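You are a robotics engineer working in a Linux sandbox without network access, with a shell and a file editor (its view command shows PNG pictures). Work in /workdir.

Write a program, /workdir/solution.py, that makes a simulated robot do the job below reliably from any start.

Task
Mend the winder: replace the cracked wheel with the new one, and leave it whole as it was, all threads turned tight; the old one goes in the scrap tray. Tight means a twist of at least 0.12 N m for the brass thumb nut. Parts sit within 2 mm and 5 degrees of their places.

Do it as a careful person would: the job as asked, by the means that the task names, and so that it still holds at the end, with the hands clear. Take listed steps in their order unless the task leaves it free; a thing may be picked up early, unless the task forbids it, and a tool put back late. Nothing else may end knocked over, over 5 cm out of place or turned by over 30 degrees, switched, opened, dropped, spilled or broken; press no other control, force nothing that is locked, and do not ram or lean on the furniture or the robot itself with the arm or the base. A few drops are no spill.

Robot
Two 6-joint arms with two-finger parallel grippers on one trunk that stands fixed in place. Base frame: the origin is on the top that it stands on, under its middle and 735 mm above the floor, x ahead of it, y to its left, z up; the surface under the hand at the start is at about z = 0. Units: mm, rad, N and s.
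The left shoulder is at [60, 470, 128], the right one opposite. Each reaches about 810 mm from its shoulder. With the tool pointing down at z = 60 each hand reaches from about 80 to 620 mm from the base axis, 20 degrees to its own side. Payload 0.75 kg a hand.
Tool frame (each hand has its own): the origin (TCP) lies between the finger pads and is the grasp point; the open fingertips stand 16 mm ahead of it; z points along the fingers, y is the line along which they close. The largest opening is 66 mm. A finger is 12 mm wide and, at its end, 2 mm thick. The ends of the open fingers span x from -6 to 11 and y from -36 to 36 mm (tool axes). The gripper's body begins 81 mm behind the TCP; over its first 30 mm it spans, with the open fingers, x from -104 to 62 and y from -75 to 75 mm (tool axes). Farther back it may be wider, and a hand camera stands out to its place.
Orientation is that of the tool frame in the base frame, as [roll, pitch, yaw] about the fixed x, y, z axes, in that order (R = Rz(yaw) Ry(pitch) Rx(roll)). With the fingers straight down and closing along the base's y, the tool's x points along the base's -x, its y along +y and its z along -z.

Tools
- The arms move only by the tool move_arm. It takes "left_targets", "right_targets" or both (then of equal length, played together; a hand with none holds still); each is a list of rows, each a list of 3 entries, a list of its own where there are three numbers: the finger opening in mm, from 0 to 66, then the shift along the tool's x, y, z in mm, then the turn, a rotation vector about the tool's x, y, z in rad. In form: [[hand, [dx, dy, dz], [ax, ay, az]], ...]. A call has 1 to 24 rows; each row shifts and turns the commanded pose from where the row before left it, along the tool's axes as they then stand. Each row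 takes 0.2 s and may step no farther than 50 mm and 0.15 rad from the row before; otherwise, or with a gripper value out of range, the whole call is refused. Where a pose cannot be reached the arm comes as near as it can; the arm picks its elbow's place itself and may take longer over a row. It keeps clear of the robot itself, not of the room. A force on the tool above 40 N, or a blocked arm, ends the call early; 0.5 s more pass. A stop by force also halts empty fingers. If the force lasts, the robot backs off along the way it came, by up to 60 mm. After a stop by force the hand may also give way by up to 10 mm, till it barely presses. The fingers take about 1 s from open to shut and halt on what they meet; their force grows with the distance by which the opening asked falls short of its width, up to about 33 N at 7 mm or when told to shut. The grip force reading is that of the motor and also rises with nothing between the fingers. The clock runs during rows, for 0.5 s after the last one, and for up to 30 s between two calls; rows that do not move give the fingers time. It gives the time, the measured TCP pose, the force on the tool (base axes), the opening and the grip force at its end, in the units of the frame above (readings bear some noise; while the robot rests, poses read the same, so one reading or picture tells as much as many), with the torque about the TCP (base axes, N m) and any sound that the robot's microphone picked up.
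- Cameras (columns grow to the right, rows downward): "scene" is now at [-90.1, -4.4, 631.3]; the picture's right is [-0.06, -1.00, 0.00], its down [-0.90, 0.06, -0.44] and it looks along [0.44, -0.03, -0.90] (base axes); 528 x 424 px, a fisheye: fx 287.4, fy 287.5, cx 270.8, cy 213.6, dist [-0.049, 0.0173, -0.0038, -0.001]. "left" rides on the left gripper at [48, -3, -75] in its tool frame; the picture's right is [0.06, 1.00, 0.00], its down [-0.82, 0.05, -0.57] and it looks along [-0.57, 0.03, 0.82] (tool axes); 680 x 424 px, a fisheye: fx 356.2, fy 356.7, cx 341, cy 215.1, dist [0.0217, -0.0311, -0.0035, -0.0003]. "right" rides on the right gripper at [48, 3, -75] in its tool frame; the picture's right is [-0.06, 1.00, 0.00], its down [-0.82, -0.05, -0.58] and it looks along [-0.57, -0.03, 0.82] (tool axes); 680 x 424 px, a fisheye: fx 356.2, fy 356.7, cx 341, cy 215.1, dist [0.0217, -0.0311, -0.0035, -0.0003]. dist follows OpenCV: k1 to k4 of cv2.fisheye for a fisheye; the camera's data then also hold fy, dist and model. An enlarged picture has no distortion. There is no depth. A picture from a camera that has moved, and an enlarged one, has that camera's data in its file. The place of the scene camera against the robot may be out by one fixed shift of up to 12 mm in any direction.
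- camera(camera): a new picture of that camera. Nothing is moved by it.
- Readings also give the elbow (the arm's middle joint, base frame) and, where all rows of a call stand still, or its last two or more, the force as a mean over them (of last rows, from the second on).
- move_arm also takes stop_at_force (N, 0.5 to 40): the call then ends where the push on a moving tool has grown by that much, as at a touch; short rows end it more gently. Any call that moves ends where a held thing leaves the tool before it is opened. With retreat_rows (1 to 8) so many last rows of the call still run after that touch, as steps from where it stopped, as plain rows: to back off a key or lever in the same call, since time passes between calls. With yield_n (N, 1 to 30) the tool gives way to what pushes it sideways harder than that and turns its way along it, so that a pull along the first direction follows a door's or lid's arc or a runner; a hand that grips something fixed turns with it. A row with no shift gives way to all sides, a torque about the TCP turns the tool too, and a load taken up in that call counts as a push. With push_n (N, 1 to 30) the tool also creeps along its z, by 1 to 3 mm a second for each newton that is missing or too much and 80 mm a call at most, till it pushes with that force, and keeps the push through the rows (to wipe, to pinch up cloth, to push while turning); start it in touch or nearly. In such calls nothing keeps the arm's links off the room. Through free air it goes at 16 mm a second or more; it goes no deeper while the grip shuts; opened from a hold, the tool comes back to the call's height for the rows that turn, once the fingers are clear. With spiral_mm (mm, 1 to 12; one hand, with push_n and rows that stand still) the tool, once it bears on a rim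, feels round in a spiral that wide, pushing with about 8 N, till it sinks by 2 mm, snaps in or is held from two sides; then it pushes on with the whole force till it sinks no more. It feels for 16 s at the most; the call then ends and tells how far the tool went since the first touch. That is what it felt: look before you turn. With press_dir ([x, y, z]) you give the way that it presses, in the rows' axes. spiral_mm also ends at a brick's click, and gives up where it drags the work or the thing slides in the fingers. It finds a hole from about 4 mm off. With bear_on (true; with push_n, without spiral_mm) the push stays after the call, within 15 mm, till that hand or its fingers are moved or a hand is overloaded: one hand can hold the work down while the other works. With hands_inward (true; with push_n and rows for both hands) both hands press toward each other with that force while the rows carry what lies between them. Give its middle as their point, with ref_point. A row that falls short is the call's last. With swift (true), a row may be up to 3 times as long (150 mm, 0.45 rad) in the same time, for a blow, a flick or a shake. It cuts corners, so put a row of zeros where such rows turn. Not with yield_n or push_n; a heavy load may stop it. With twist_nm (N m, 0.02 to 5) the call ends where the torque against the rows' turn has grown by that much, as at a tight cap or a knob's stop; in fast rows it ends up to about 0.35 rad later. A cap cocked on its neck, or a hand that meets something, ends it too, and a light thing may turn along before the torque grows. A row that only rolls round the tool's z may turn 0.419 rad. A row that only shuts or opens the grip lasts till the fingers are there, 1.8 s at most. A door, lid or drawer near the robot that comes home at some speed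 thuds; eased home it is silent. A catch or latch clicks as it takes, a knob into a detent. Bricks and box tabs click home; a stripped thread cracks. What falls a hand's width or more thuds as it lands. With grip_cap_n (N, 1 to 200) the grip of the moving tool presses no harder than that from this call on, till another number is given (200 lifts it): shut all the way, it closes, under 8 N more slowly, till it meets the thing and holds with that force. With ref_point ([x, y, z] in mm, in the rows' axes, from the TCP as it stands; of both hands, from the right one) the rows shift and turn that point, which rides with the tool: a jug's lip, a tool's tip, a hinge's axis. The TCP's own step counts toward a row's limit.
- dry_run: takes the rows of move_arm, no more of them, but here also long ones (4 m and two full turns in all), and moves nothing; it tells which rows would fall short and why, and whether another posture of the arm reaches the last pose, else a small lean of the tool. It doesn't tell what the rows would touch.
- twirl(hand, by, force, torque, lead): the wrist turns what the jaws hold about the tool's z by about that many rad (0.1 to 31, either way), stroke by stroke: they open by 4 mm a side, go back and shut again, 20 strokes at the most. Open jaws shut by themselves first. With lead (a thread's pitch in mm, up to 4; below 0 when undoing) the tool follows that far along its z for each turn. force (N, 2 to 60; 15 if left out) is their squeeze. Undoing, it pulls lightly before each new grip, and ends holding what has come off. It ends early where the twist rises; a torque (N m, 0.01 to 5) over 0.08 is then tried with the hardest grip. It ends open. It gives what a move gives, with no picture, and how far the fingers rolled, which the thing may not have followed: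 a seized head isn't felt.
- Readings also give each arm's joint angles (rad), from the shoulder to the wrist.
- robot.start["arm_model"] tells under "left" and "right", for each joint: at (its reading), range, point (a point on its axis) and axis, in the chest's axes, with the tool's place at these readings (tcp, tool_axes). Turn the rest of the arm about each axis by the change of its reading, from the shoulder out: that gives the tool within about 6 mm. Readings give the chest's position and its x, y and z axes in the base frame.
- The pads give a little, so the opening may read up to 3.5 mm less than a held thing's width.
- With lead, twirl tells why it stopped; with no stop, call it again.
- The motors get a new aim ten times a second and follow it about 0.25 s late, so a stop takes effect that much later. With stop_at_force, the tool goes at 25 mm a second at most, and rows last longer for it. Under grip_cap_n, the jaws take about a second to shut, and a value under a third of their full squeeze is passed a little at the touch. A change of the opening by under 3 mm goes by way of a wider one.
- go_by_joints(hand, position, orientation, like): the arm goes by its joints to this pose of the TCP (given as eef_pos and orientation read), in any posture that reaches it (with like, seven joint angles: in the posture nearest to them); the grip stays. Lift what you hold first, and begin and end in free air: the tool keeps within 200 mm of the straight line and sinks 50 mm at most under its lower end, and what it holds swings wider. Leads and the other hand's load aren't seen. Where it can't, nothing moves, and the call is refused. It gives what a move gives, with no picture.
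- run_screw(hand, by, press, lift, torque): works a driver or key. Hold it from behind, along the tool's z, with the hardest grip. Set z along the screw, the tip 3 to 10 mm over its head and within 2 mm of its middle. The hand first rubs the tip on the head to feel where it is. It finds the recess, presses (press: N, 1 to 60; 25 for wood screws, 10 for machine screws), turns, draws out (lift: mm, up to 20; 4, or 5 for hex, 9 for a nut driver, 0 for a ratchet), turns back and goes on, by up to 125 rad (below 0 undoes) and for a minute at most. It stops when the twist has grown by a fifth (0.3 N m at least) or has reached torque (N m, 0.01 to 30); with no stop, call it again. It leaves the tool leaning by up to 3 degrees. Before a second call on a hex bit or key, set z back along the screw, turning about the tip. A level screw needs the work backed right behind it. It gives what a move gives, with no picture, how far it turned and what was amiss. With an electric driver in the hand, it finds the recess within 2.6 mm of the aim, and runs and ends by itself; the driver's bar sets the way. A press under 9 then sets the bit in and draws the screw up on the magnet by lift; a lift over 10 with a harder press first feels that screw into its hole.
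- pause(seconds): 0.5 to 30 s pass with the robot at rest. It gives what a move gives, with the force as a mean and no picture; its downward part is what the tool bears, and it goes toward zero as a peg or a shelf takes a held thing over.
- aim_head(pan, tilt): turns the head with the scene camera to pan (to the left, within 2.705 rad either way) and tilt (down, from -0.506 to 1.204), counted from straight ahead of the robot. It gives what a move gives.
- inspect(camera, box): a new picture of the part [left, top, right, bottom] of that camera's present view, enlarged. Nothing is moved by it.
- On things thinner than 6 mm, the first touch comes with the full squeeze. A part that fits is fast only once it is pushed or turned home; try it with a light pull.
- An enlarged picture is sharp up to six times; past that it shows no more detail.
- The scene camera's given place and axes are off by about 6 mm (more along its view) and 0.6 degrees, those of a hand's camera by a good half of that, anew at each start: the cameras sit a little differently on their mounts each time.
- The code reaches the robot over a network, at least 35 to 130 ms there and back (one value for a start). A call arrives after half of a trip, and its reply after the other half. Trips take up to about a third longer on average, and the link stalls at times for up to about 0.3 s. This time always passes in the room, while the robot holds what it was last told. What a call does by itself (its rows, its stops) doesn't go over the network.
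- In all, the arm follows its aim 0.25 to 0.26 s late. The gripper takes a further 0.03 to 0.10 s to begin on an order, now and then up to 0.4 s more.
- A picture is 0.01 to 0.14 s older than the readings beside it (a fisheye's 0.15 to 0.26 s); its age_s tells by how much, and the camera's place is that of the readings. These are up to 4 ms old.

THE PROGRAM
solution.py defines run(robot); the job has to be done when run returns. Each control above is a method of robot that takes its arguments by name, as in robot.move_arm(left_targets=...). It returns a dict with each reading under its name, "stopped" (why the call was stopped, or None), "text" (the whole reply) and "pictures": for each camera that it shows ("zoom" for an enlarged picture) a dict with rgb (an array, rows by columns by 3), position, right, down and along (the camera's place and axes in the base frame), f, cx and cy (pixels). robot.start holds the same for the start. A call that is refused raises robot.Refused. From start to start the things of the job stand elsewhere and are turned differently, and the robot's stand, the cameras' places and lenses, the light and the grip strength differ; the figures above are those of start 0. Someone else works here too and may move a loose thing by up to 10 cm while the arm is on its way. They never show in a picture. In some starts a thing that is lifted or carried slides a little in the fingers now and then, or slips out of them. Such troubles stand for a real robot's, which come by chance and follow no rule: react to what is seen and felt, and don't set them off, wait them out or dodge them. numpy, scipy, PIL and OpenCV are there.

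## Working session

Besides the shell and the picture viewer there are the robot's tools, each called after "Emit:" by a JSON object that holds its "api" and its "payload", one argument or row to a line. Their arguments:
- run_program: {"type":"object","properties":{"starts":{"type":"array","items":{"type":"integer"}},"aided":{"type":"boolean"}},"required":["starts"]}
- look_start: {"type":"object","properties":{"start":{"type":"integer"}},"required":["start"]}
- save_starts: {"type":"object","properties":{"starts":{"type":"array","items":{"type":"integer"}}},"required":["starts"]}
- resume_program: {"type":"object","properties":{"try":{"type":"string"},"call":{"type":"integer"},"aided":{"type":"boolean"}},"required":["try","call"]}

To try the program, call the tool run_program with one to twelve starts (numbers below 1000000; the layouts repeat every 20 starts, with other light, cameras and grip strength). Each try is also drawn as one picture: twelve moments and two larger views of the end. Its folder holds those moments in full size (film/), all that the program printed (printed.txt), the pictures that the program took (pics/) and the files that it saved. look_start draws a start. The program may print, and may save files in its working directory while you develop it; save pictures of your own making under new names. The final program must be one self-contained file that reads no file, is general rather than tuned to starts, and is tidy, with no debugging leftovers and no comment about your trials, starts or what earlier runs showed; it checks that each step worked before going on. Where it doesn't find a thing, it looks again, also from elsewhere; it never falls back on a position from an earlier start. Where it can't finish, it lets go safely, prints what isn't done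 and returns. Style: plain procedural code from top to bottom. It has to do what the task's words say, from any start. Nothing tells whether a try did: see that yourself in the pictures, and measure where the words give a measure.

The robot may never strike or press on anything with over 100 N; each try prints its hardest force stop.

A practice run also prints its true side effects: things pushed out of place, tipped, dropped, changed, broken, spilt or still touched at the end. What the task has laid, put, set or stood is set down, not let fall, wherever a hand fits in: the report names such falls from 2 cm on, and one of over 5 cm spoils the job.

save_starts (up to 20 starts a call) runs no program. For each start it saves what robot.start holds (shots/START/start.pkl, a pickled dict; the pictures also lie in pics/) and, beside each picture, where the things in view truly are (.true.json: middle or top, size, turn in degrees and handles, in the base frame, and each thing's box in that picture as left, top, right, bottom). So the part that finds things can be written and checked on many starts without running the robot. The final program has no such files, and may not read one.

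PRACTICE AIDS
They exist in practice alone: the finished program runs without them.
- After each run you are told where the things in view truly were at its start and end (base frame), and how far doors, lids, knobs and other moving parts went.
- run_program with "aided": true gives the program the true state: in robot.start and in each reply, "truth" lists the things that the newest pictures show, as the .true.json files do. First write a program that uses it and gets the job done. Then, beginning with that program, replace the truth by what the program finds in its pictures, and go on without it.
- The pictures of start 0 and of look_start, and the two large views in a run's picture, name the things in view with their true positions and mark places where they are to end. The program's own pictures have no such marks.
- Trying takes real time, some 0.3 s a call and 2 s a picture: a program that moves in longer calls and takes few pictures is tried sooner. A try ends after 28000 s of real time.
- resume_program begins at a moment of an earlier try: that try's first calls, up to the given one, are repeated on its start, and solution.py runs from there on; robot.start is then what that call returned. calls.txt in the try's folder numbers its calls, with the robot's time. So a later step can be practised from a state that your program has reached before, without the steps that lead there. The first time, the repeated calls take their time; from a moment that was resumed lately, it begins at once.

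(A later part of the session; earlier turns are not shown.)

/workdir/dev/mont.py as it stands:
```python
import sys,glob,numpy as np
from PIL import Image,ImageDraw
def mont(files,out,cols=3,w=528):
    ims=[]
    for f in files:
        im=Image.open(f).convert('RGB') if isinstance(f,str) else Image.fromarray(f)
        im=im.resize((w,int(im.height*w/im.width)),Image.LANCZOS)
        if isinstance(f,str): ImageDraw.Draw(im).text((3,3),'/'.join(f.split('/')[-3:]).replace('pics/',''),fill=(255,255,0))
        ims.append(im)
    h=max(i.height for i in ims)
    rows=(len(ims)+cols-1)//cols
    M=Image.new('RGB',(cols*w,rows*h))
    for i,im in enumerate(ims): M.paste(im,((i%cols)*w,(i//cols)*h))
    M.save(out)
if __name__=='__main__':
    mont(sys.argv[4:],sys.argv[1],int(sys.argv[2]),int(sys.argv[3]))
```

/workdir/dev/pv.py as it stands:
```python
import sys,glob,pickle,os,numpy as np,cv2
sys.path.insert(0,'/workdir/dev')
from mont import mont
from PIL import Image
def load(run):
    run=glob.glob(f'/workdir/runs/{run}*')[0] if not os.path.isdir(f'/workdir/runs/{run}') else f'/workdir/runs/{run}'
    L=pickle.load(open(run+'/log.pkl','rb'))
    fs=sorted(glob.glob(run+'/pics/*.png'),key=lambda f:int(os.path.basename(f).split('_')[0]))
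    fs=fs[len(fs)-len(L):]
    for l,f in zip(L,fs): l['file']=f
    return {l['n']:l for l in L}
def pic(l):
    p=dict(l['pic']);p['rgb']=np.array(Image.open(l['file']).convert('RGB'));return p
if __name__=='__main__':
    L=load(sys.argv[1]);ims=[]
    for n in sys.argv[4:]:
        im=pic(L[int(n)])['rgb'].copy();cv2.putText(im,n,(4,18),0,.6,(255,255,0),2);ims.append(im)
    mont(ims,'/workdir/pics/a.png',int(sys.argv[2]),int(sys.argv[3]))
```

View /workdir/start0/pics/000_scene.png

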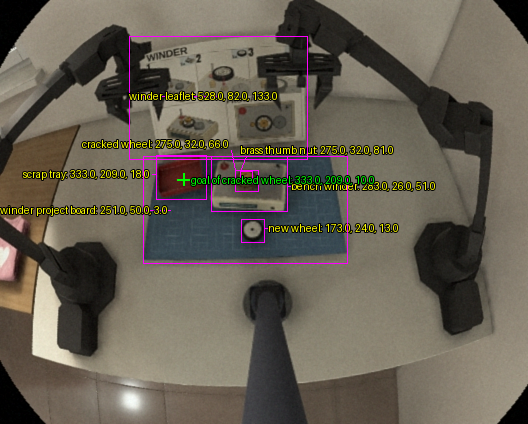

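```bash
cd /workdir && cat runs/011_start5/log.txt | cut -c1-220 | head -150; ls runs/011_start5 shots/3 shots/3/pics; cat shots/3/pics/*scene*.true.json
```

```text
  #1 2.60 10r g66 [112.7 186.5  57.2] L  [227.8, 300.0, 221.6] F [2.1, -3.0, 2.3] Tz 0.06 w 66.00 0.00  
  #2 3.50 1r g66 [0. 0. 0.] L  [227.7, 300.1, 221.4] F [1.4, -2.6, 1.6] Tz 0.11 w 66.00 0.00  
  #3 camera {'camera': 'left'}
mount True [ 52.3   -0.3  -77.94]
  #4 6.20 9r g66 [107.4 -91.2  16.9] R  [230.8, -301.0, 223.2] F [1.5, 3.4, 2.2] Tz -0.08 w 66.00 0.00  
  #5 7.00 1r g66 [0. 0. 0.] R  [230.7, -301.1, 223.1] F [1.9, 3.6, 1.7] Tz -0.02 w 66.00 0.00  
  #6 camera {'camera': 'right'}
mount True [ 45.15   1.04 -69.11]
  #7 8.50 aim_head R {'pan': 0, 'tilt': 1.1} [230.6, -301.2, 222.9] F [1.6, 3.0, 1.2] Tz -0.06 w 66.00 0.00  
  #8 12.00 14r g66 [-284.2 -133.5   42.6] L  [273.5, -11.5, 177.7] F [-3.7, 10.0, -3.7] Tz 0.08 w 66.00 0.00  
  #9 12.80 1r g66 [0. 0. 0.] L  [273.4, -11.6, 178.0] F [-4.2, 11.4, -3.5] Tz 0.06 w 66.00 0.10  
  #10 camera {'camera': 'left'}
  #11 14.30 3r g66 [ 4.9  1.1 38.5] L  [267.4, -10.4, 129.9] F [3.9, -10.3, 0.4] Tz -0.02 w 66.00 0.10  
  #12 16.80 8r g66 [ 1.2  5.1 32.8] L  [270.2, -8.0, 108.3] F [0.2, -0.2, 2.4] Tz -0.04 w 66.00 0.00  
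  #13 camera {'camera': 'left'}
  #14 18.70 5r g66 [-1.5 -3.6 12. ] L  [271.7, -9.8, 98.8] F [0.9, -0.5, 2.1] Tz -0.09 w 66.00 0.00  
  #15 19.90 3r g66 [ 0.6 -1.9 -8.2] L  [269.5, -8.6, 92.4] F [4.1, -6.8, -1.2] Tz -0.09 w 66.00 0.10  
  #16 21.10 2r g66 [-2.1  1.1 -5.9] L  [269.2, -9.1, 95.9] F [2.7, -5.9, -1.5] Tz 0.09 w 66.00 0.00  
  #17 22.50 2r g38 [0. 0. 0.] L  [268.9, -8.6, 98.5] F [-0.3, 1.2, -2.1] Tz 0.12 w 37.90 0.20  
  #18 24.60 7r g38 [0. 0. 0.] L  [270.3, -9.9, 98.9] F [3.7, -6.1, -0.6] Tz 0.04 w 37.90 0.10  
  #19 camera {'camera': 'left'}
  #20 25.90 2r g38 [-2.5 -1.2  6.5] L  [268.8, -9.4, 94.0] F [4.4, -8.7, -0.2] Tz 0.08 w 37.90 0.10  
  #21 27.10 1r g38 [ 1.2 -1.3  2.5] L  [269.7, -8.4, 90.8] F [3.7, -6.6, -0.6] Tz -0.01 w 37.90 0.10  
  #22 28.80 4r g38 [  1.6   2.7 -10.6] L  [268.5, -9.7, 98.5] F [0.0, -0.8, -2.1] Tz -0.06 w 37.90 0.10  
  #23 30.40 5r g38 [ 0.3 -4.3 14.8] L  [269.6, -9.4, 96.5] F [-2.7, 3.9, -0.1] Tz -0.05 w 37.90 0.10  
  #24 camera {'camera': 'left'}
stroke 0 tcp [ 0.22  0.27 95.84] tilt [0.16 0.13] yaw 36 off [ 1.23  1.24 -2.11 -3.4   1.36 -0.5 ]
  #25 32.60 1r g19 [0. 0. 0.] L  [269.6, -9.1, 96.5] F [-2.3, 4.8, -0.3] Tz -0.08 w 24.80 32.10  
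  #26 33.40 1r g19 [0. 0. 0.] L  [270.5, -9.5, 96.1] F [1.9, -3.1, 4.6] Tz -0.16 w 24.30 31.10  
  #27 34.30 1r g19 [0. 0. 0.] L  [270.1, -9.2, 96.1] F [-2.3, 3.5, -0.2] Tz -0.30 w 24.10 30.90  
  #28 35.20 1r g19 [0. 0. 0.] L  [270.2, -9.2, 96.1] F [2.1, -2.5, 5.4] Tz -0.32 w 24.10 30.70  
TRUTH [('brass thumb nut', [271.0, -12.0, 81.0], -69.0, 0), ('bench winder', [280.0, -15.0, 51.0], -75.0, 0)]
  #29 38.30 12r g19 [0. 0. 0.] L  [269.3, -9.5, 96.7] F [0.1, 0.2, 2.8] Tz -0.11 w 24.10 30.40  
  #30 camera {'camera': 'left'}
turned tcp [ 0.3  -0.35 96.08] tilt [0.08 0.61] yaw -38 off [ 1.47  1.11 -1.89 -3.94  1.1  -0.69]
TRUTH [('brass thumb nut', [271.0, -12.0, 81.0], -159.0, 0), ('bench winder', [280.0, -15.0, 51.0], -75.0, 0)]
  #31 39.60 1r g38 [0. 0. 0.] L  [269.3, -9.4, 96.6] F [-2.1, 5.7, -0.4] Tz -0.07 w 38.20 0.00  
  #32 42.90 13r g38 [0. 0. 0.] L  [269.8, -9.1, 95.4] F [-0.1, -1.4, 0.5] Tz 0.04 w 38.20 0.10  
  #33 camera {'camera': 'left'}
  #34 camera {'camera': 'left'}
stroke 1 tcp [ 0.67 -0.05 94.85] tilt [0.03 0.32] yaw 37 off [ 1.38  1.39 -2.4  -3.61  1.51 -0.78]
  #35 44.60 1r g22 [0. 0. 0.] L  [269.6, -8.6, 95.4] F [-3.5, 5.7, -0.4] Tz 0.00 w 25.10 20.90  
  #36 47.80 13r g22 [0. 0. 0.] L  [269.5, -8.7, 95.9] F [-2.5, 5.1, 1.8] Tz -0.07 w 25.10 21.00  
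  #37 camera {'camera': 'left'}
turned tcp [-0.06  0.34 95.37] tilt [-0.23  0.42] yaw -39 off [ 1.34  1.23 -2.12 -3.67  1.24 -1.43]
TRUTH [('brass thumb nut', [271.0, -12.0, 82.0], 126.0, 0), ('bench winder', [280.0, -15.0, 51.0], -75.0, 0)]
  #38 49.10 1r g38 [0. 0. 0.] L  [270.1, -10.3, 95.8] F [-0.8, -0.1, 0.4] Tz -0.07 w 38.10 0.00  
  #39 52.40 13r g38 [0. 0. 0.] L  [270.2, -9.1, 93.3] F [1.4, -4.2, 1.3] Tz 0.04 w 38.10 0.20  
  #40 camera {'camera': 'left'}
  #41 54.20 5r g38 [ -0.6   3.3 -15.4] L  [268.1, -8.4, 97.6] F [0.5, -3.5, -2.5] Tz 0.07 w 38.10 0.00  
  #42 55.10 1r g38 [ 1.5 -1.6  4.8] L  [270.3, -9.5, 97.8] F [1.6, -1.9, -1.2] Tz -0.02 w 38.10 0.10  
  #43 camera {'camera': 'left'}
stroke 2 tcp [ 0.74 -0.44 97.11] tilt [0.3  0.19] yaw 35 off [ 1.39  1.31 -2.23 -3.44  1.47 -0.36]
  #44 56.30 1r g22 [0. 0. 0.] L  [270.6, -9.4, 97.9] F [0.2, -0.8, -0.1] Tz 0.01 w 24.40 17.90  
  #45 59.80 13r g22 [0. 0. 0.] L  [269.0, -9.7, 98.6] F [1.0, -2.2, -0.2] Tz -0.11 w 24.40 18.20  
  #46 camera {'camera': 'left'}
turned tcp [ 0.54 -0.34 97.89] tilt [0.35 0.66] yaw -40 off [ 1.35  1.17 -1.98 -3.73  1.16 -0.73]
TRUTH [('brass thumb nut', [271.0, -12.0, 83.0], 51.0, 0), ('bench winder', [280.0, -15.0, 51.0], -75.0, 0)]
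  #47 61.00 1r g38 [0. 0. 0.] L  [269.1, -9.9, 98.7] F [0.6, -2.7, -0.1] Tz -0.05 w 38.50 0.10  
  #48 64.30 13r g38 [0. 0. 0.] L  [269.6, -9.9, 100.1] F [0.2, -2.1, 0.0] Tz 0.03 w 38.50 0.10  
  #49 camera {'camera': 'left'}
  #50 65.80 3r g38 [-0.1 -2.2  8.5] L  [270.2, -10.0, 99.9] F [-0.9, 3.8, 0.3] Tz -0.08 w 38.50 0.00  
  #51 66.60 1r g38 [-1.   0.3  1.7] L  [270.5, -9.4, 98.2] F [-2.1, 4.2, 0.6] Tz -0.08 w 38.50 0.10  
  #52 camera {'camera': 'left'}
stroke 3 tcp [ 0.53  0.65 97.55] tilt [0.09 0.3 ] yaw 36 off [ 1.36  1.23 -2.09 -3.61  1.33 -0.41]
  #53 68.10 1r g22 [0. 0. 0.] L  [270.0, -9.3, 97.8] F [-3.1, 3.8, 1.5] Tz -0.05 w 25.10 21.50  
  #54 71.30 13r g22 [0. 0. 0.] L  [269.5, -9.4, 98.3] F [-3.2, 7.1, 1.4] Tz -0.11 w 25.10 21.20  
  #55 camera {'camera': 'left'}
turned tcp [ 0.23 -0.3  97.34] tilt [0.05 0.56] yaw -39 off [ 1.53  1.11 -1.84 -4.06  1.05 -1.34]
TRUTH [('brass thumb nut', [271.0, -12.0, 84.0], -23.0, 0), ('bench winder', [280.0, -15.0, 51.0], -75.0, 0)]
  #56 73.00 4r g22 [  0.5   0.5 -11. ] L  [268.9, -8.7, 98.4] F [-3.2, 7.6, -8.8] Tz -0.11 w 25.10 21.50  
  #57 camera {'camera': 'left'}
pulled tcp [ 0.32 -0.06 97.66] tilt [-0.74  0.17] yaw -37 off [ 1.42  1.4  -2.4  -3.89  1.35 -0.08]
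TRUTH [('brass thumb nut', [270.0, -11.0, 84.0], -22.0, 0), ('bench winder', [279.0, -14.0, 51.0], -76.0, 0)]
  #58 74.70 4r g22 [-0.5 -0.5 11. ] L  [268.9, -8.7, 98.3] F [-0.1, -2.3, 8.3] Tz -0.07 w 25.10 21.50  
  #59 75.80 1r g38 [0. 0. 0.] L  [270.6, -10.6, 97.7] F [1.5, -1.9, 1.9] Tz -0.07 w 38.10 0.10  
  #60 79.00 13r g38 [0. 0. 0.] L  [270.4, -9.8, 95.3] F [-1.7, 3.2, -0.5] Tz 0.06 w 38.10 0.00  
  #61 camera {'camera': 'left'}
  #62 81.00 5r g38 [ -3.7   2.3 -12.9] L  [269.9, -7.9, 98.3] F [3.8, -8.6, -0.5] Tz 0.06 w 38.10 0.10  
  #63 81.80 1r g38 [0.2 0.1 3.1] L  [268.7, -7.9, 98.8] F [1.8, -2.8, -0.9] Tz 0.07 w 38.10 0.00  
  #64 camera {'camera': 'left'}
stroke 4 tcp [-0.32 -0.09 97.85] tilt [-0.01 -0.22] yaw 36 off [ 1.25  1.55 -2.62 -3.43  1.57 -0.06]
  #65 83.40 1r g22 [0. 0. 0.] L  [268.8, -7.8, 99.0] F [3.0, -6.1, -0.2] Tz -0.02 w 24.40 18.50  
  #66 86.60 13r g22 [0. 0. 0.] L  [269.0, -7.9, 99.3] F [0.4, 0.1, 0.7] Tz -0.06 w 24.40 18.30  
  #67 camera {'camera': 'left'}
turned tcp [-0.38  0.39 98.49] tilt [0.12 0.23] yaw -40 off [ 1.42  1.33 -2.26 -3.93  1.21 -1.15]
TRUTH [('brass thumb nut', [270.0, -11.0, 84.0], -98.0, 0), ('bench winder', [279.0, -14.0, 51.0], -76.0, 0)]
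  #68 88.30 4r g22 [  0.7   0.4 -11. ] L  [266.4, -3.9, 101.4] F [-4.1, 10.6, -12.8] Tz -0.05 w 24.40 18.80  
  #69 camera {'camera': 'left'}
pulled tcp [-0.25  0.27 98.81] tilt [-0.81  0.6 ] yaw -37 off [ 1.62  2.2  -3.46 -4.59  1.09  1.69]
TRUTH [('brass thumb nut', [267.0, -7.0, 86.0], -98.0, 1), ('bench winder', [276.0, -10.0, 53.0], -77.0, 1)]
  #70 90.00 4r g22 [-0.7 -0.4 11. ] L  [264.9, -6.6, 100.0] F [1.2, -2.5, 4.2] Tz -0.06 w 24.40 17.80  
  #71 91.00 1r g38 [0. 0. 0.] L  [267.0, -9.6, 99.3] F [2.9, -6.7, 0.3] Tz -0.06 w 38.50 0.00  
  #72 94.30 13r g38 [0. 0. 0.] L  [266.7, -8.2, 98.3] F [0.0, -0.1, -0.6] Tz 0.09 w 38.50 0.10  
  #73 camera {'camera': 'left'}
  #74 95.40 1r g38 [-2.6 -0.  -0. ] L  [266.1, -7.2, 98.5] F [3.3, -5.5, -0.2] Tz 0.02 w 38.50 0.20  
  #75 96.30 1r g38 [-1.4  0.5 -0. ] L  [263.2, -5.3, 98.7] F [-0.6, 2.3, -2.5] Tz 0.01 w 38.50 0.20  
  #76 97.20 1r g38 [3.2 0.  0.7] L  [265.2, -7.5, 99.2] F [-1.0, 1.8, -1.5] Tz 0.06 w 38.50 0.00  
  #77 98.00 1r g38 [-1.9 -0.7  0.9] L  [265.1, -7.3, 99.3] F [0.4, -1.1, 0.2] Tz 0.00 w 38.50 0.10  
  #78 camera {'camera': 'left'}
stroke 5 tcp [ 0.39  0.35 98.42] tilt [-0.33 -0.83] yaw 36 off [ 0.9   2.15 -3.71 -3.47  1.94  0.22]
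  #79 99.60 1r g22 [0. 0. 0.] L  [265.0, -6.8, 99.2] F [-1.0, 1.4, 0.2] Tz 0.02 w 25.10 21.90  
  #80 102.80 13r g22 [0. 0. 0.] L  [264.7, -6.7, 99.6] F [2.2, -5.4, 1.8] Tz -0.09 w 25.10 21.10  
  #81 camera {'camera': 'left'}
turned tcp [ 0.18 -0.03 98.69] tilt [-0.47 -0.15] yaw -39 off [ 1.19  2.2  -3.78 -4.16  1.9  -0.63]
TRUTH [('brass thumb nut', [266.0, -10.0, 85.0], -172.0, 0), ('bench winder', [275.0, -13.0, 51.0], -76.0, 0)]
  #82 104.50 4r g22 [  0.6   0.6 -11. ] L  [262.9, -3.0, 100.1] F [-3.3, 6.5, -10.7] Tz -0.04 w 25.10 21.90  
  #83 camera {'camera': 'left'}
pulled tcp [ 0.3  0.1 99. ] tilt [-1.63 -0.2 ] yaw -36 off [ 1.18  3.27 -5.65 -4.17  2.66  1.76]
TRUTH [('brass thumb nut', [264.0, -6.0, 86.0], -172.0, 0), ('bench winder', [273.0, -9.0, 51.0], -78.0, 0)]
  #84 106.20 4r g22 [-0.6 -0.6 11. ] L  [262.4, -3.2, 99.8] F [0.1, -2.1, 5.4] Tz -0.07 w 25.10 21.10  
  #85 107.30 1r g38 [0. 0. 0.] L  [264.2, -7.1, 100.0] F [1.8, -4.5, 1.0] Tz -0.06 w 38.10 0.10  
  #86 110.50 13r g38 [0. 0. 0.] L  [264.9, -7.4, 100.8] F [1.5, -4.0, 0.9] Tz 0.10 w 38.10 0.00  
  #87 camera {'camera': 'left'}
  #88 111.80 2r g38 [-6.3 -1.  -1.8] L  [264.5, -2.0, 96.4] F [5.5, -9.8, 0.4] Tz 0.09 w 38.10 0.10  
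  #89 112.60 1r g38 [-1.4  2.2 -2.2] L  [262.6, -2.1, 98.8] F [4.7, -8.1, 0.2] Tz -0.07 w 38.10 0.10  
  #90 camera {'camera': 'left'}
stroke 6 tcp [-0.73  0.71 97.84] tilt [-0.24 -0.09] yaw 36 off [ 0.85  3.31 -5.67 -3.53  2.87  1.39]
  #91 114.10 1r g22 [0. 0. 0.] L  [261.9, -2.5, 99.1] F [3.5, -7.5, 0.4] Tz -0.08 w 24.80 18.70  
  #92 117.50 13r g22 [0. 0. 0.] L  [262.3, -2.3, 99.6] F [3.7, -8.2, -0.8] Tz -0.11 w 24.40 17.30  
  #93 camera {'camera': 'left'}
turned tcp [-0.47  0.42 98.67] tilt [0.43 0.69] yaw -38 off [ 0.97  3.27 -5.57 -3.86  2.79  1.36]
TRUTH [('brass thumb nut', [264.0, -6.0, 86.0], 110.0, 0), ('bench winder', [272.0, -9.0, 51.0], -78.0, 0)]
  #94 119.20 4r g22 [  0.7   0.3 -11. ] L  [258.8, 3.6, 101.1] F [-3.5, 8.4, -12.8] Tz -0.05 w 24.40 17.80  
  #95 camera {'camera': 'left'}
pulled tcp [-0.24 -0.12 98.81] tilt [-1.24  1.35] yaw -36 off [ 1.31  4.61 -7.66 -4.81  3.    3.22]
TRUTH [('brass thumb nut', [260.0, 0.0, 87.0], 110.0, 1), ('bench winder', [268.0, -3.0, 52.0], -79.0, 1)]
  #96 120.90 4r g22 [-0.7 -0.3 11. ] L  [258.1, 1.0, 100.1] F [1.2, -4.1, 2.2] Tz 0.05 w 24.40 18.10  
  #97 121.90 1r g38 [0. 0. 0.] L  [259.0, -0.9, 100.3] F [2.0, -5.1, -1.4] Tz 0.06 w 38.50 0.00  
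  #98 125.10 13r g38 [0. 0. 0.] L  [259.2, -1.5, 102.1] F [-1.2, 3.8, -1.2] Tz 0.05 w 38.50 0.00  
  #99 camera {'camera': 'left'}
  #100 126.20 1r g38 [-2.3 -1.9  1.8] L  [258.8, -0.5, 97.7] F [4.3, -8.9, 0.2] Tz 0.10 w 38.50 0.10  
  #101 127.30 2r g38 [-1.9  0.1 -3.9] L  [257.6, 1.3, 101.2] F [4.8, -7.0, -0.2] Tz -0.04 w 38.50 0.10  
  #102 camera {'camera': 'left'}
stroke 7 tcp [ -0.6    0.05 100.67] tilt [0.33 0.19] yaw 36 off [ 0.6   4.31 -7.45 -3.63  3.5   2.14]
  #103 128.80 1r g22 [0. 0. 0.] L  [256.9, 2.0, 101.3] F [3.1, -9.1, 0.6] Tz -0.04 w 25.10 21.50  
  #104 132.00 13r g22 [0. 0. 0.] L  [257.4, 2.5, 102.3] F [0.4, 0.2, 0.5] Tz -0.05 w 25.10 21.70  
  #105 camera {'camera': 'left'}
turned tcp [ -1.49   0.46 101.32] tilt [0.3  0.58] yaw -39 off [ 0.76  4.32 -7.37 -4.11  3.32  2.24]
TRUTH [('brass thumb nut', [258.0, -2.0, 87.0], 37.0, 1), ('bench winder', [268.0, -5.0, 51.0], -79.0, 0)]
  #106 133.70 4r g22 [  0.7   0.3 -11. ] L  [256.6, 3.7, 108.7] F [0.1, 1.3, -2.5] Tz -0.06 w 25.10 21.30  
  #107 camera {'camera': 'left'}
pulled tcp [ -2.97   0.13 107.7 ] tilt [-0.25  0.19] yaw -38 off [ 0.69  4.4  -7.49 -3.94  3.4   2.57]
TRUTH [('brass thumb nut', [258.0, 0.0, 93.0], 37.0, 1), ('bench winder', [268.0, -5.0, 51.0], -79.0, 0)]
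  #108 135.00 2r g22 [ 1.5 -1.3 -6.4] L  [258.2, 2.6, 114.6] F [0.8, -0.3, -2.6] Tz -0.05 w 25.10 21.50  
  #109 camera {'camera': 'left'}
up tcp [ -1.59   1.04 113.4 ] tilt [0.05 0.65] yaw -38 off [ 0.78  4.38 -7.39 -4.09  3.25  2.68]
TRUTH [('brass thumb nut', [259.0, -1.0, 99.0], 37.0, 1), ('bench winder', [268.0, -5.0, 51.0], -79.0, 0)]
  #110 136.50 3r g22 [  1.1   0.2 -10.2] L  [258.0, 2.5, 123.3] F [0.3, 0.8, -2.8] Tz -0.01 w 25.10 20.70  
  #111 camera {'camera': 'left'}
runs/011_start5:
calls.txt
film
film.png
joints.pkl
log.pkl
log.txt
pics
printed.txt
solution.py

shots/3:
pics
start.pkl

shots/3/pics:
000_left.json
000_left.png
000_left.true.json
000_right.json
000_right.png
000_right.true.json
000_scene.json
000_scene.png
000_scene.true.json
{"time_s": 0.0, "things": [{"name": "bench winder", "centre": [186.0, 9.0, 51.0], "size": [170.0, 110.0, 90.0], "yaw": -71.0, "tilt": 0, "foot_top_z": [6.0, 96.0], "box": [208, 240, 296, 312]}, {"name": "new wheel", "centre": [171.0, 191.0, 13.0], "size": [52.0, 52.0, 14.0], "yaw": 50.0, "tilt": 0, "foot_top_z": [6.0, 20.0], "box": [166, 276, 188, 299]}, {"name": "brass thumb nut", "centre": [177.0, 11.0, 81.0], "size": [26.0, 26.0, 14.0], "yaw": -71.0, "tilt": 0, "foot_top_z": [74.0, 88.0], "box": [244, 264, 256, 277]}, {"name": "cracked wheel", "centre": [177.0, 11.0, 66.0], "size": [52.0, 52.0, 14.0], "yaw": -71.0, "tilt": 0, "foot_top_z": [59.0, 73.0], "box": [238, 261, 263, 286]}, {"name": "scrap", "top": [209.0, -172.0, 10.0], "size": [86.0, 114.0], "yaw": -90.0}, {"name": "winder leaflet", "centre": [474.0, -80.0, 133.0], "size": [420.0, 193.0, 265.0], "yaw": -86.0, "tilt": 0, "foot_top_z": [0.0, 265.0], "box": [193, 98, 361, 220]}, {"name": "scrap tray", "centre": [209.0, -172.0, 18.0], "size": [92.0, 120.0, 24.0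], "yaw": -90.0, "tilt": 0, "foot_top_z": [6.0, 30.0], "box": [305, 237, 352, 288]}, {"name": "winder project board", "centre": [205.0, 3.0, 3.0], "size": [480.0, 280.0, 6.0], "yaw": -90.0, "tilt": 0, "foot_top_z": [0.0, 6.0], "box": [149, 217, 367, 332]}]}
```

```bash
cd /workdir && tail -22 runs/011_start5/log.txt | cut -c1-220; python dev/pv.py 011_start5 2 680 10 13 24 109 113 119
```

```text
  #107 camera {'camera': 'left'}
pulled tcp [ -2.97   0.13 107.7 ] tilt [-0.25  0.19] yaw -38 off [ 0.69  4.4  -7.49 -3.94  3.4   2.57]
TRUTH [('brass thumb nut', [258.0, 0.0, 93.0], 37.0, 1), ('bench winder', [268.0, -5.0, 51.0], -79.0, 0)]
  #108 135.00 2r g22 [ 1.5 -1.3 -6.4] L  [258.2, 2.6, 114.6] F [0.8, -0.3, -2.6] Tz -0.05 w 25.10 21.50  
  #109 camera {'camera': 'left'}
up tcp [ -1.59   1.04 113.4 ] tilt [0.05 0.65] yaw -38 off [ 0.78  4.38 -7.39 -4.09  3.25  2.68]
TRUTH [('brass thumb nut', [259.0, -1.0, 99.0], 37.0, 1), ('bench winder', [268.0, -5.0, 51.0], -79.0, 0)]
  #110 136.50 3r g22 [  1.1   0.2 -10.2] L  [258.0, 2.5, 123.3] F [0.3, 0.8, -2.8] Tz -0.01 w 25.10 20.70  
  #111 camera {'camera': 'left'}
up tcp [ -1.67   1.12 122.08] tilt [-0.24  0.58] yaw -38 off [ 0.77  4.51 -7.61 -4.11  3.38  2.66]
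TRUTH [('brass thumb nut', [259.0, -2.0, 108.0], 37.0, 1), ('bench winder', [268.0, -5.0, 51.0], -79.0, 0)]
  #112 138.50 5r g22 [  1.9  -0.2 -16.7] L  [258.8, 0.8, 143.9] F [-1.3, 2.4, -3.0] Tz -0.04 w 25.10 20.90  
  #113 camera {'camera': 'left'}
up tcp [  0.33   1.84 142.89] tilt [-0.03  0.42] yaw -38 off [ 0.63  4.94 -8.39 -3.84  3.79  2.45]
TRUTH [('brass thumb nut', [260.0, -3.0, 128.0], 37.0, 1), ('bench winder', [268.0, -5.0, 51.0], -79.0, 0)]
  #114 140.70 7r g22 [0. 0. 0.] L  [258.2, 0.1, 146.7] F [-1.6, 2.7, -2.8] Tz 0.07 w 25.10 21.40  
  #115 camera {'camera': 'left'}
  #116 camera {'camera': 'scene'}
  #117 inspect {'camera': 'scene', 'box': [245, 148, 305, 208]}
  #118 142.60 3r g22 [-26.2   1.8  26.8] L  [266.0, -24.7, 127.3] F [-3.3, 9.6, -2.3] Tz 0.11 w 25.10 21.30  
  #119 camera {'camera': 'left'}
  #120 inspect {'camera': 'left', 'box': [240, 0, 440, 200]}
```

View /workdir/pics/a.png

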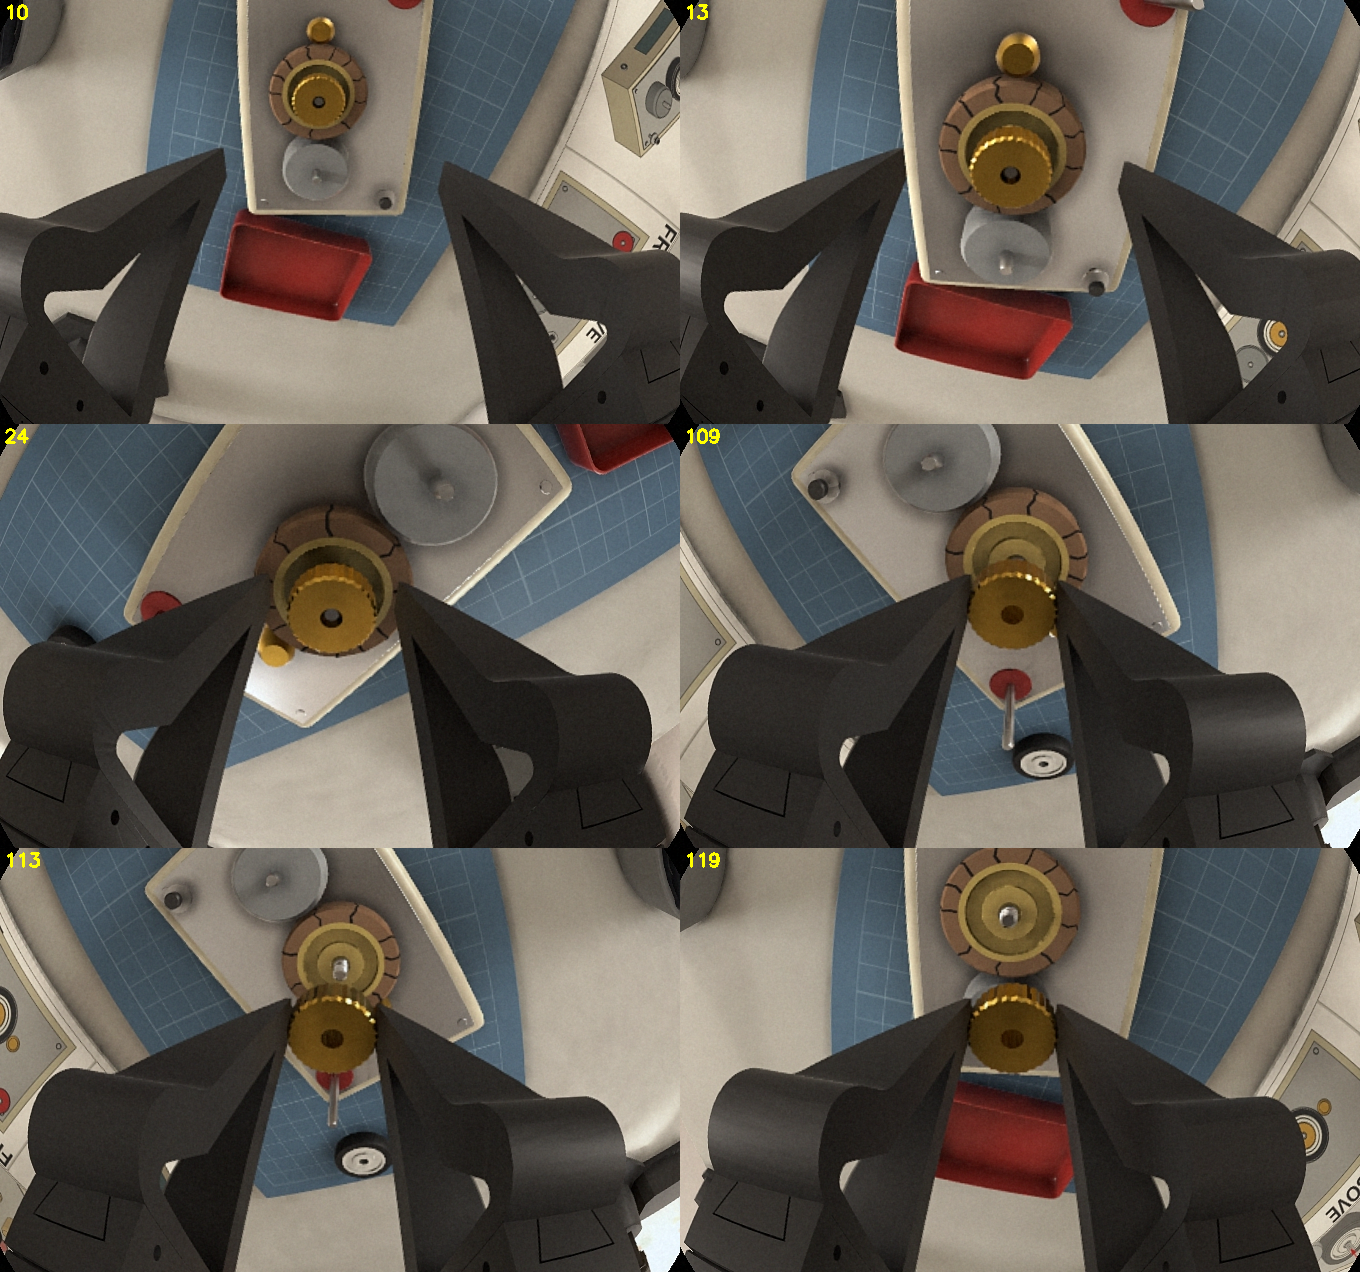

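```bash
cd /workdir && python - <<'E'
import json,pickle,numpy as np
for s in range(20):
    T={}
    for c in('scene','left','right'):
        T.update({t['name']:t for t in json.load(open(f'shots/{s}/pics/000_{c}.true.json'))['things']})
    f=lambda n:'%s %4.0f'%(np.array(T[n]['centre'][:2],int),T[n]['yaw'])
    nut=np.array(T['brass thumb nut']['centre'][:2])
    print(s,'nut',f('brass thumb nut'),'dL %.0f dR %.0f'%(np.hypot(*(nut-[60,470])),np.hypot(*(nut-[60,-470]))),'new',np.array(T['new wheel']['centre'][:2],int),'tray',f('scrap tray'),'mat',f('winder project board'),'leaf',f('winder leaflet'),set(T)-{'brass thumb nut','new wheel','scrap tray','winder project board','winder leaflet','scrap','bench winder','cracked wheel'} or '')
st=pickle.load(open('shots/0/start.pkl','rb'))
m=st['arm_model']['left'];print(m['range'],m['point'],m['tcp'])
E
cat runs/011_start5/printed.txt | head; tail -3 runs/011_start5/calls.txt
```

```text
0 nut [275  32]  -97 dL 488 dR 546 new [173  24] tray [333 209] -169 mat [251  50]  -91 leaf [528  82]  -87 
1 nut [268   8]  -83 dL 507 dR 521 new [136 209] tray [ 227 -181]  -91 mat [224  -6]  -91 leaf [486 -12]  -89 
2 nut [214  -3] -118 dL 497 dR 492 new [195 179] tray [ 240 -197]  -97 mat [255 -23]  -97 leaf [543 -78]  -90 
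3 nut [177  11]  -71 dL 474 dR 495 new [171 191] tray [ 209 -172]  -90 mat [205   3]  -90 leaf [474 -80]  -86 
4 nut [294  16]  -56 dL 511 dR 539 new [361 215] tray [ 302 -182]  -91 mat [299  -7]  -91 leaf [559   7]  -89 
5 nut [271 -12]  -75 dL 526 dR 504 new [317 186] tray [ 295 -182]  -92 mat [297  -7]  -92 leaf [584   9]  -87 
6 nut [276 -10]  -65 dL 526 dR 508 new [303 169] tray [ 270 -216]  -84 mat [247 -43]  -84 leaf [534 -98]  -88 
7 nut [222  91]  -88 dL 412 dR 584 new [344  94] tray [281 -96]  -84 mat [257  78]  -84 leaf [539  65]  -89 
8 nut [204  24]  -97 dL 469 dR 515 new [336 -24] tray [ 245 -133]  -95 mat [256  41]  -95 leaf [534  19]  -90 
9 nut [203  65]  -90 dL 430 dR 554 new [334 -22] tray [ 268 -125]  -87 mat [255  49]  -87 leaf [538  26]  -91 
10 nut [299 -42] -129 dL 565 dR 490 new [254 155] tray [ 328 -235]  -88 mat [316 -61]  -88 leaf [594 -95]  -90 
11 nut [268  76] -108 dL 446 dR 584 new [353 243] tray [ 317 -108]  -89 mat [308  67]  -89 leaf [589  82]  -93 
12 nut [238 -52] -117 dL 552 dR 454 new [227 151] tray [ 267 -256]  -87 mat [253 -82]  -87 leaf [529 -83]  -87 
13 nut [228  35] -106 dL 466 dR 532 new [302 176] tray [ 235 -135]  -92 mat [236  40]  -92 leaf [511 -39]  -91 
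14 nut [222 -53]  -91 dL 548 dR 447 new [212 134] tray [370 -35]   82 mat [278 -75]  -89 leaf [ 562 -111]  -93 
15 nut [184  81]  -98 dL 408 dR 565 new [366 104] tray [ 253 -107]  -92 mat [255  68]  -92 leaf [530  64]  -89 
16 nut [360  69]  -97 dL 501 dR 617 new [244 132] tray [ 301 -146]  -95 mat [312  29]  -95 leaf [597  -4]  -90 
17 nut [229  14]  -68 dL 486 dR 513 new [252 214] tray [ 253 -180]  -92 mat [254  -5]  -92 leaf [ 529 -137]  -90 
18 nut [202 -45]  -75 dL 534 dR 448 new [168 180] tray [ 264 -206]  -88 mat [252 -31]  -88 leaf [530 -64]  -93 
19 nut [228  -6]  -86 dL 505 dR 493 new [198 214] tray [ 229 -212]  -93 mat [234 -37]  -93 leaf [520  46]  -90 
[[-3.05433, 3.05433], [-1.81514, 1.22173], [0.0, 0.0], [0.03491, 3.10669], [-3.05433, 3.05433], [-1.8326, 2.19911], [-3.05433, 3.05433]] [[60.0, 470.0, -48.0], [60.0, 470.0, 0.0], [60.0, 470.0, 0.0], [114.7, 425.3, 297.6], [269.5, 298.8, 305.4], [346.8, 235.6, 309.3], [345.3, 236.8, 204.6]] [343.9, 237.9, 109.6]
118 142.6 s move_arm
119 142.8 s camera
120 143.1 s inspect
```

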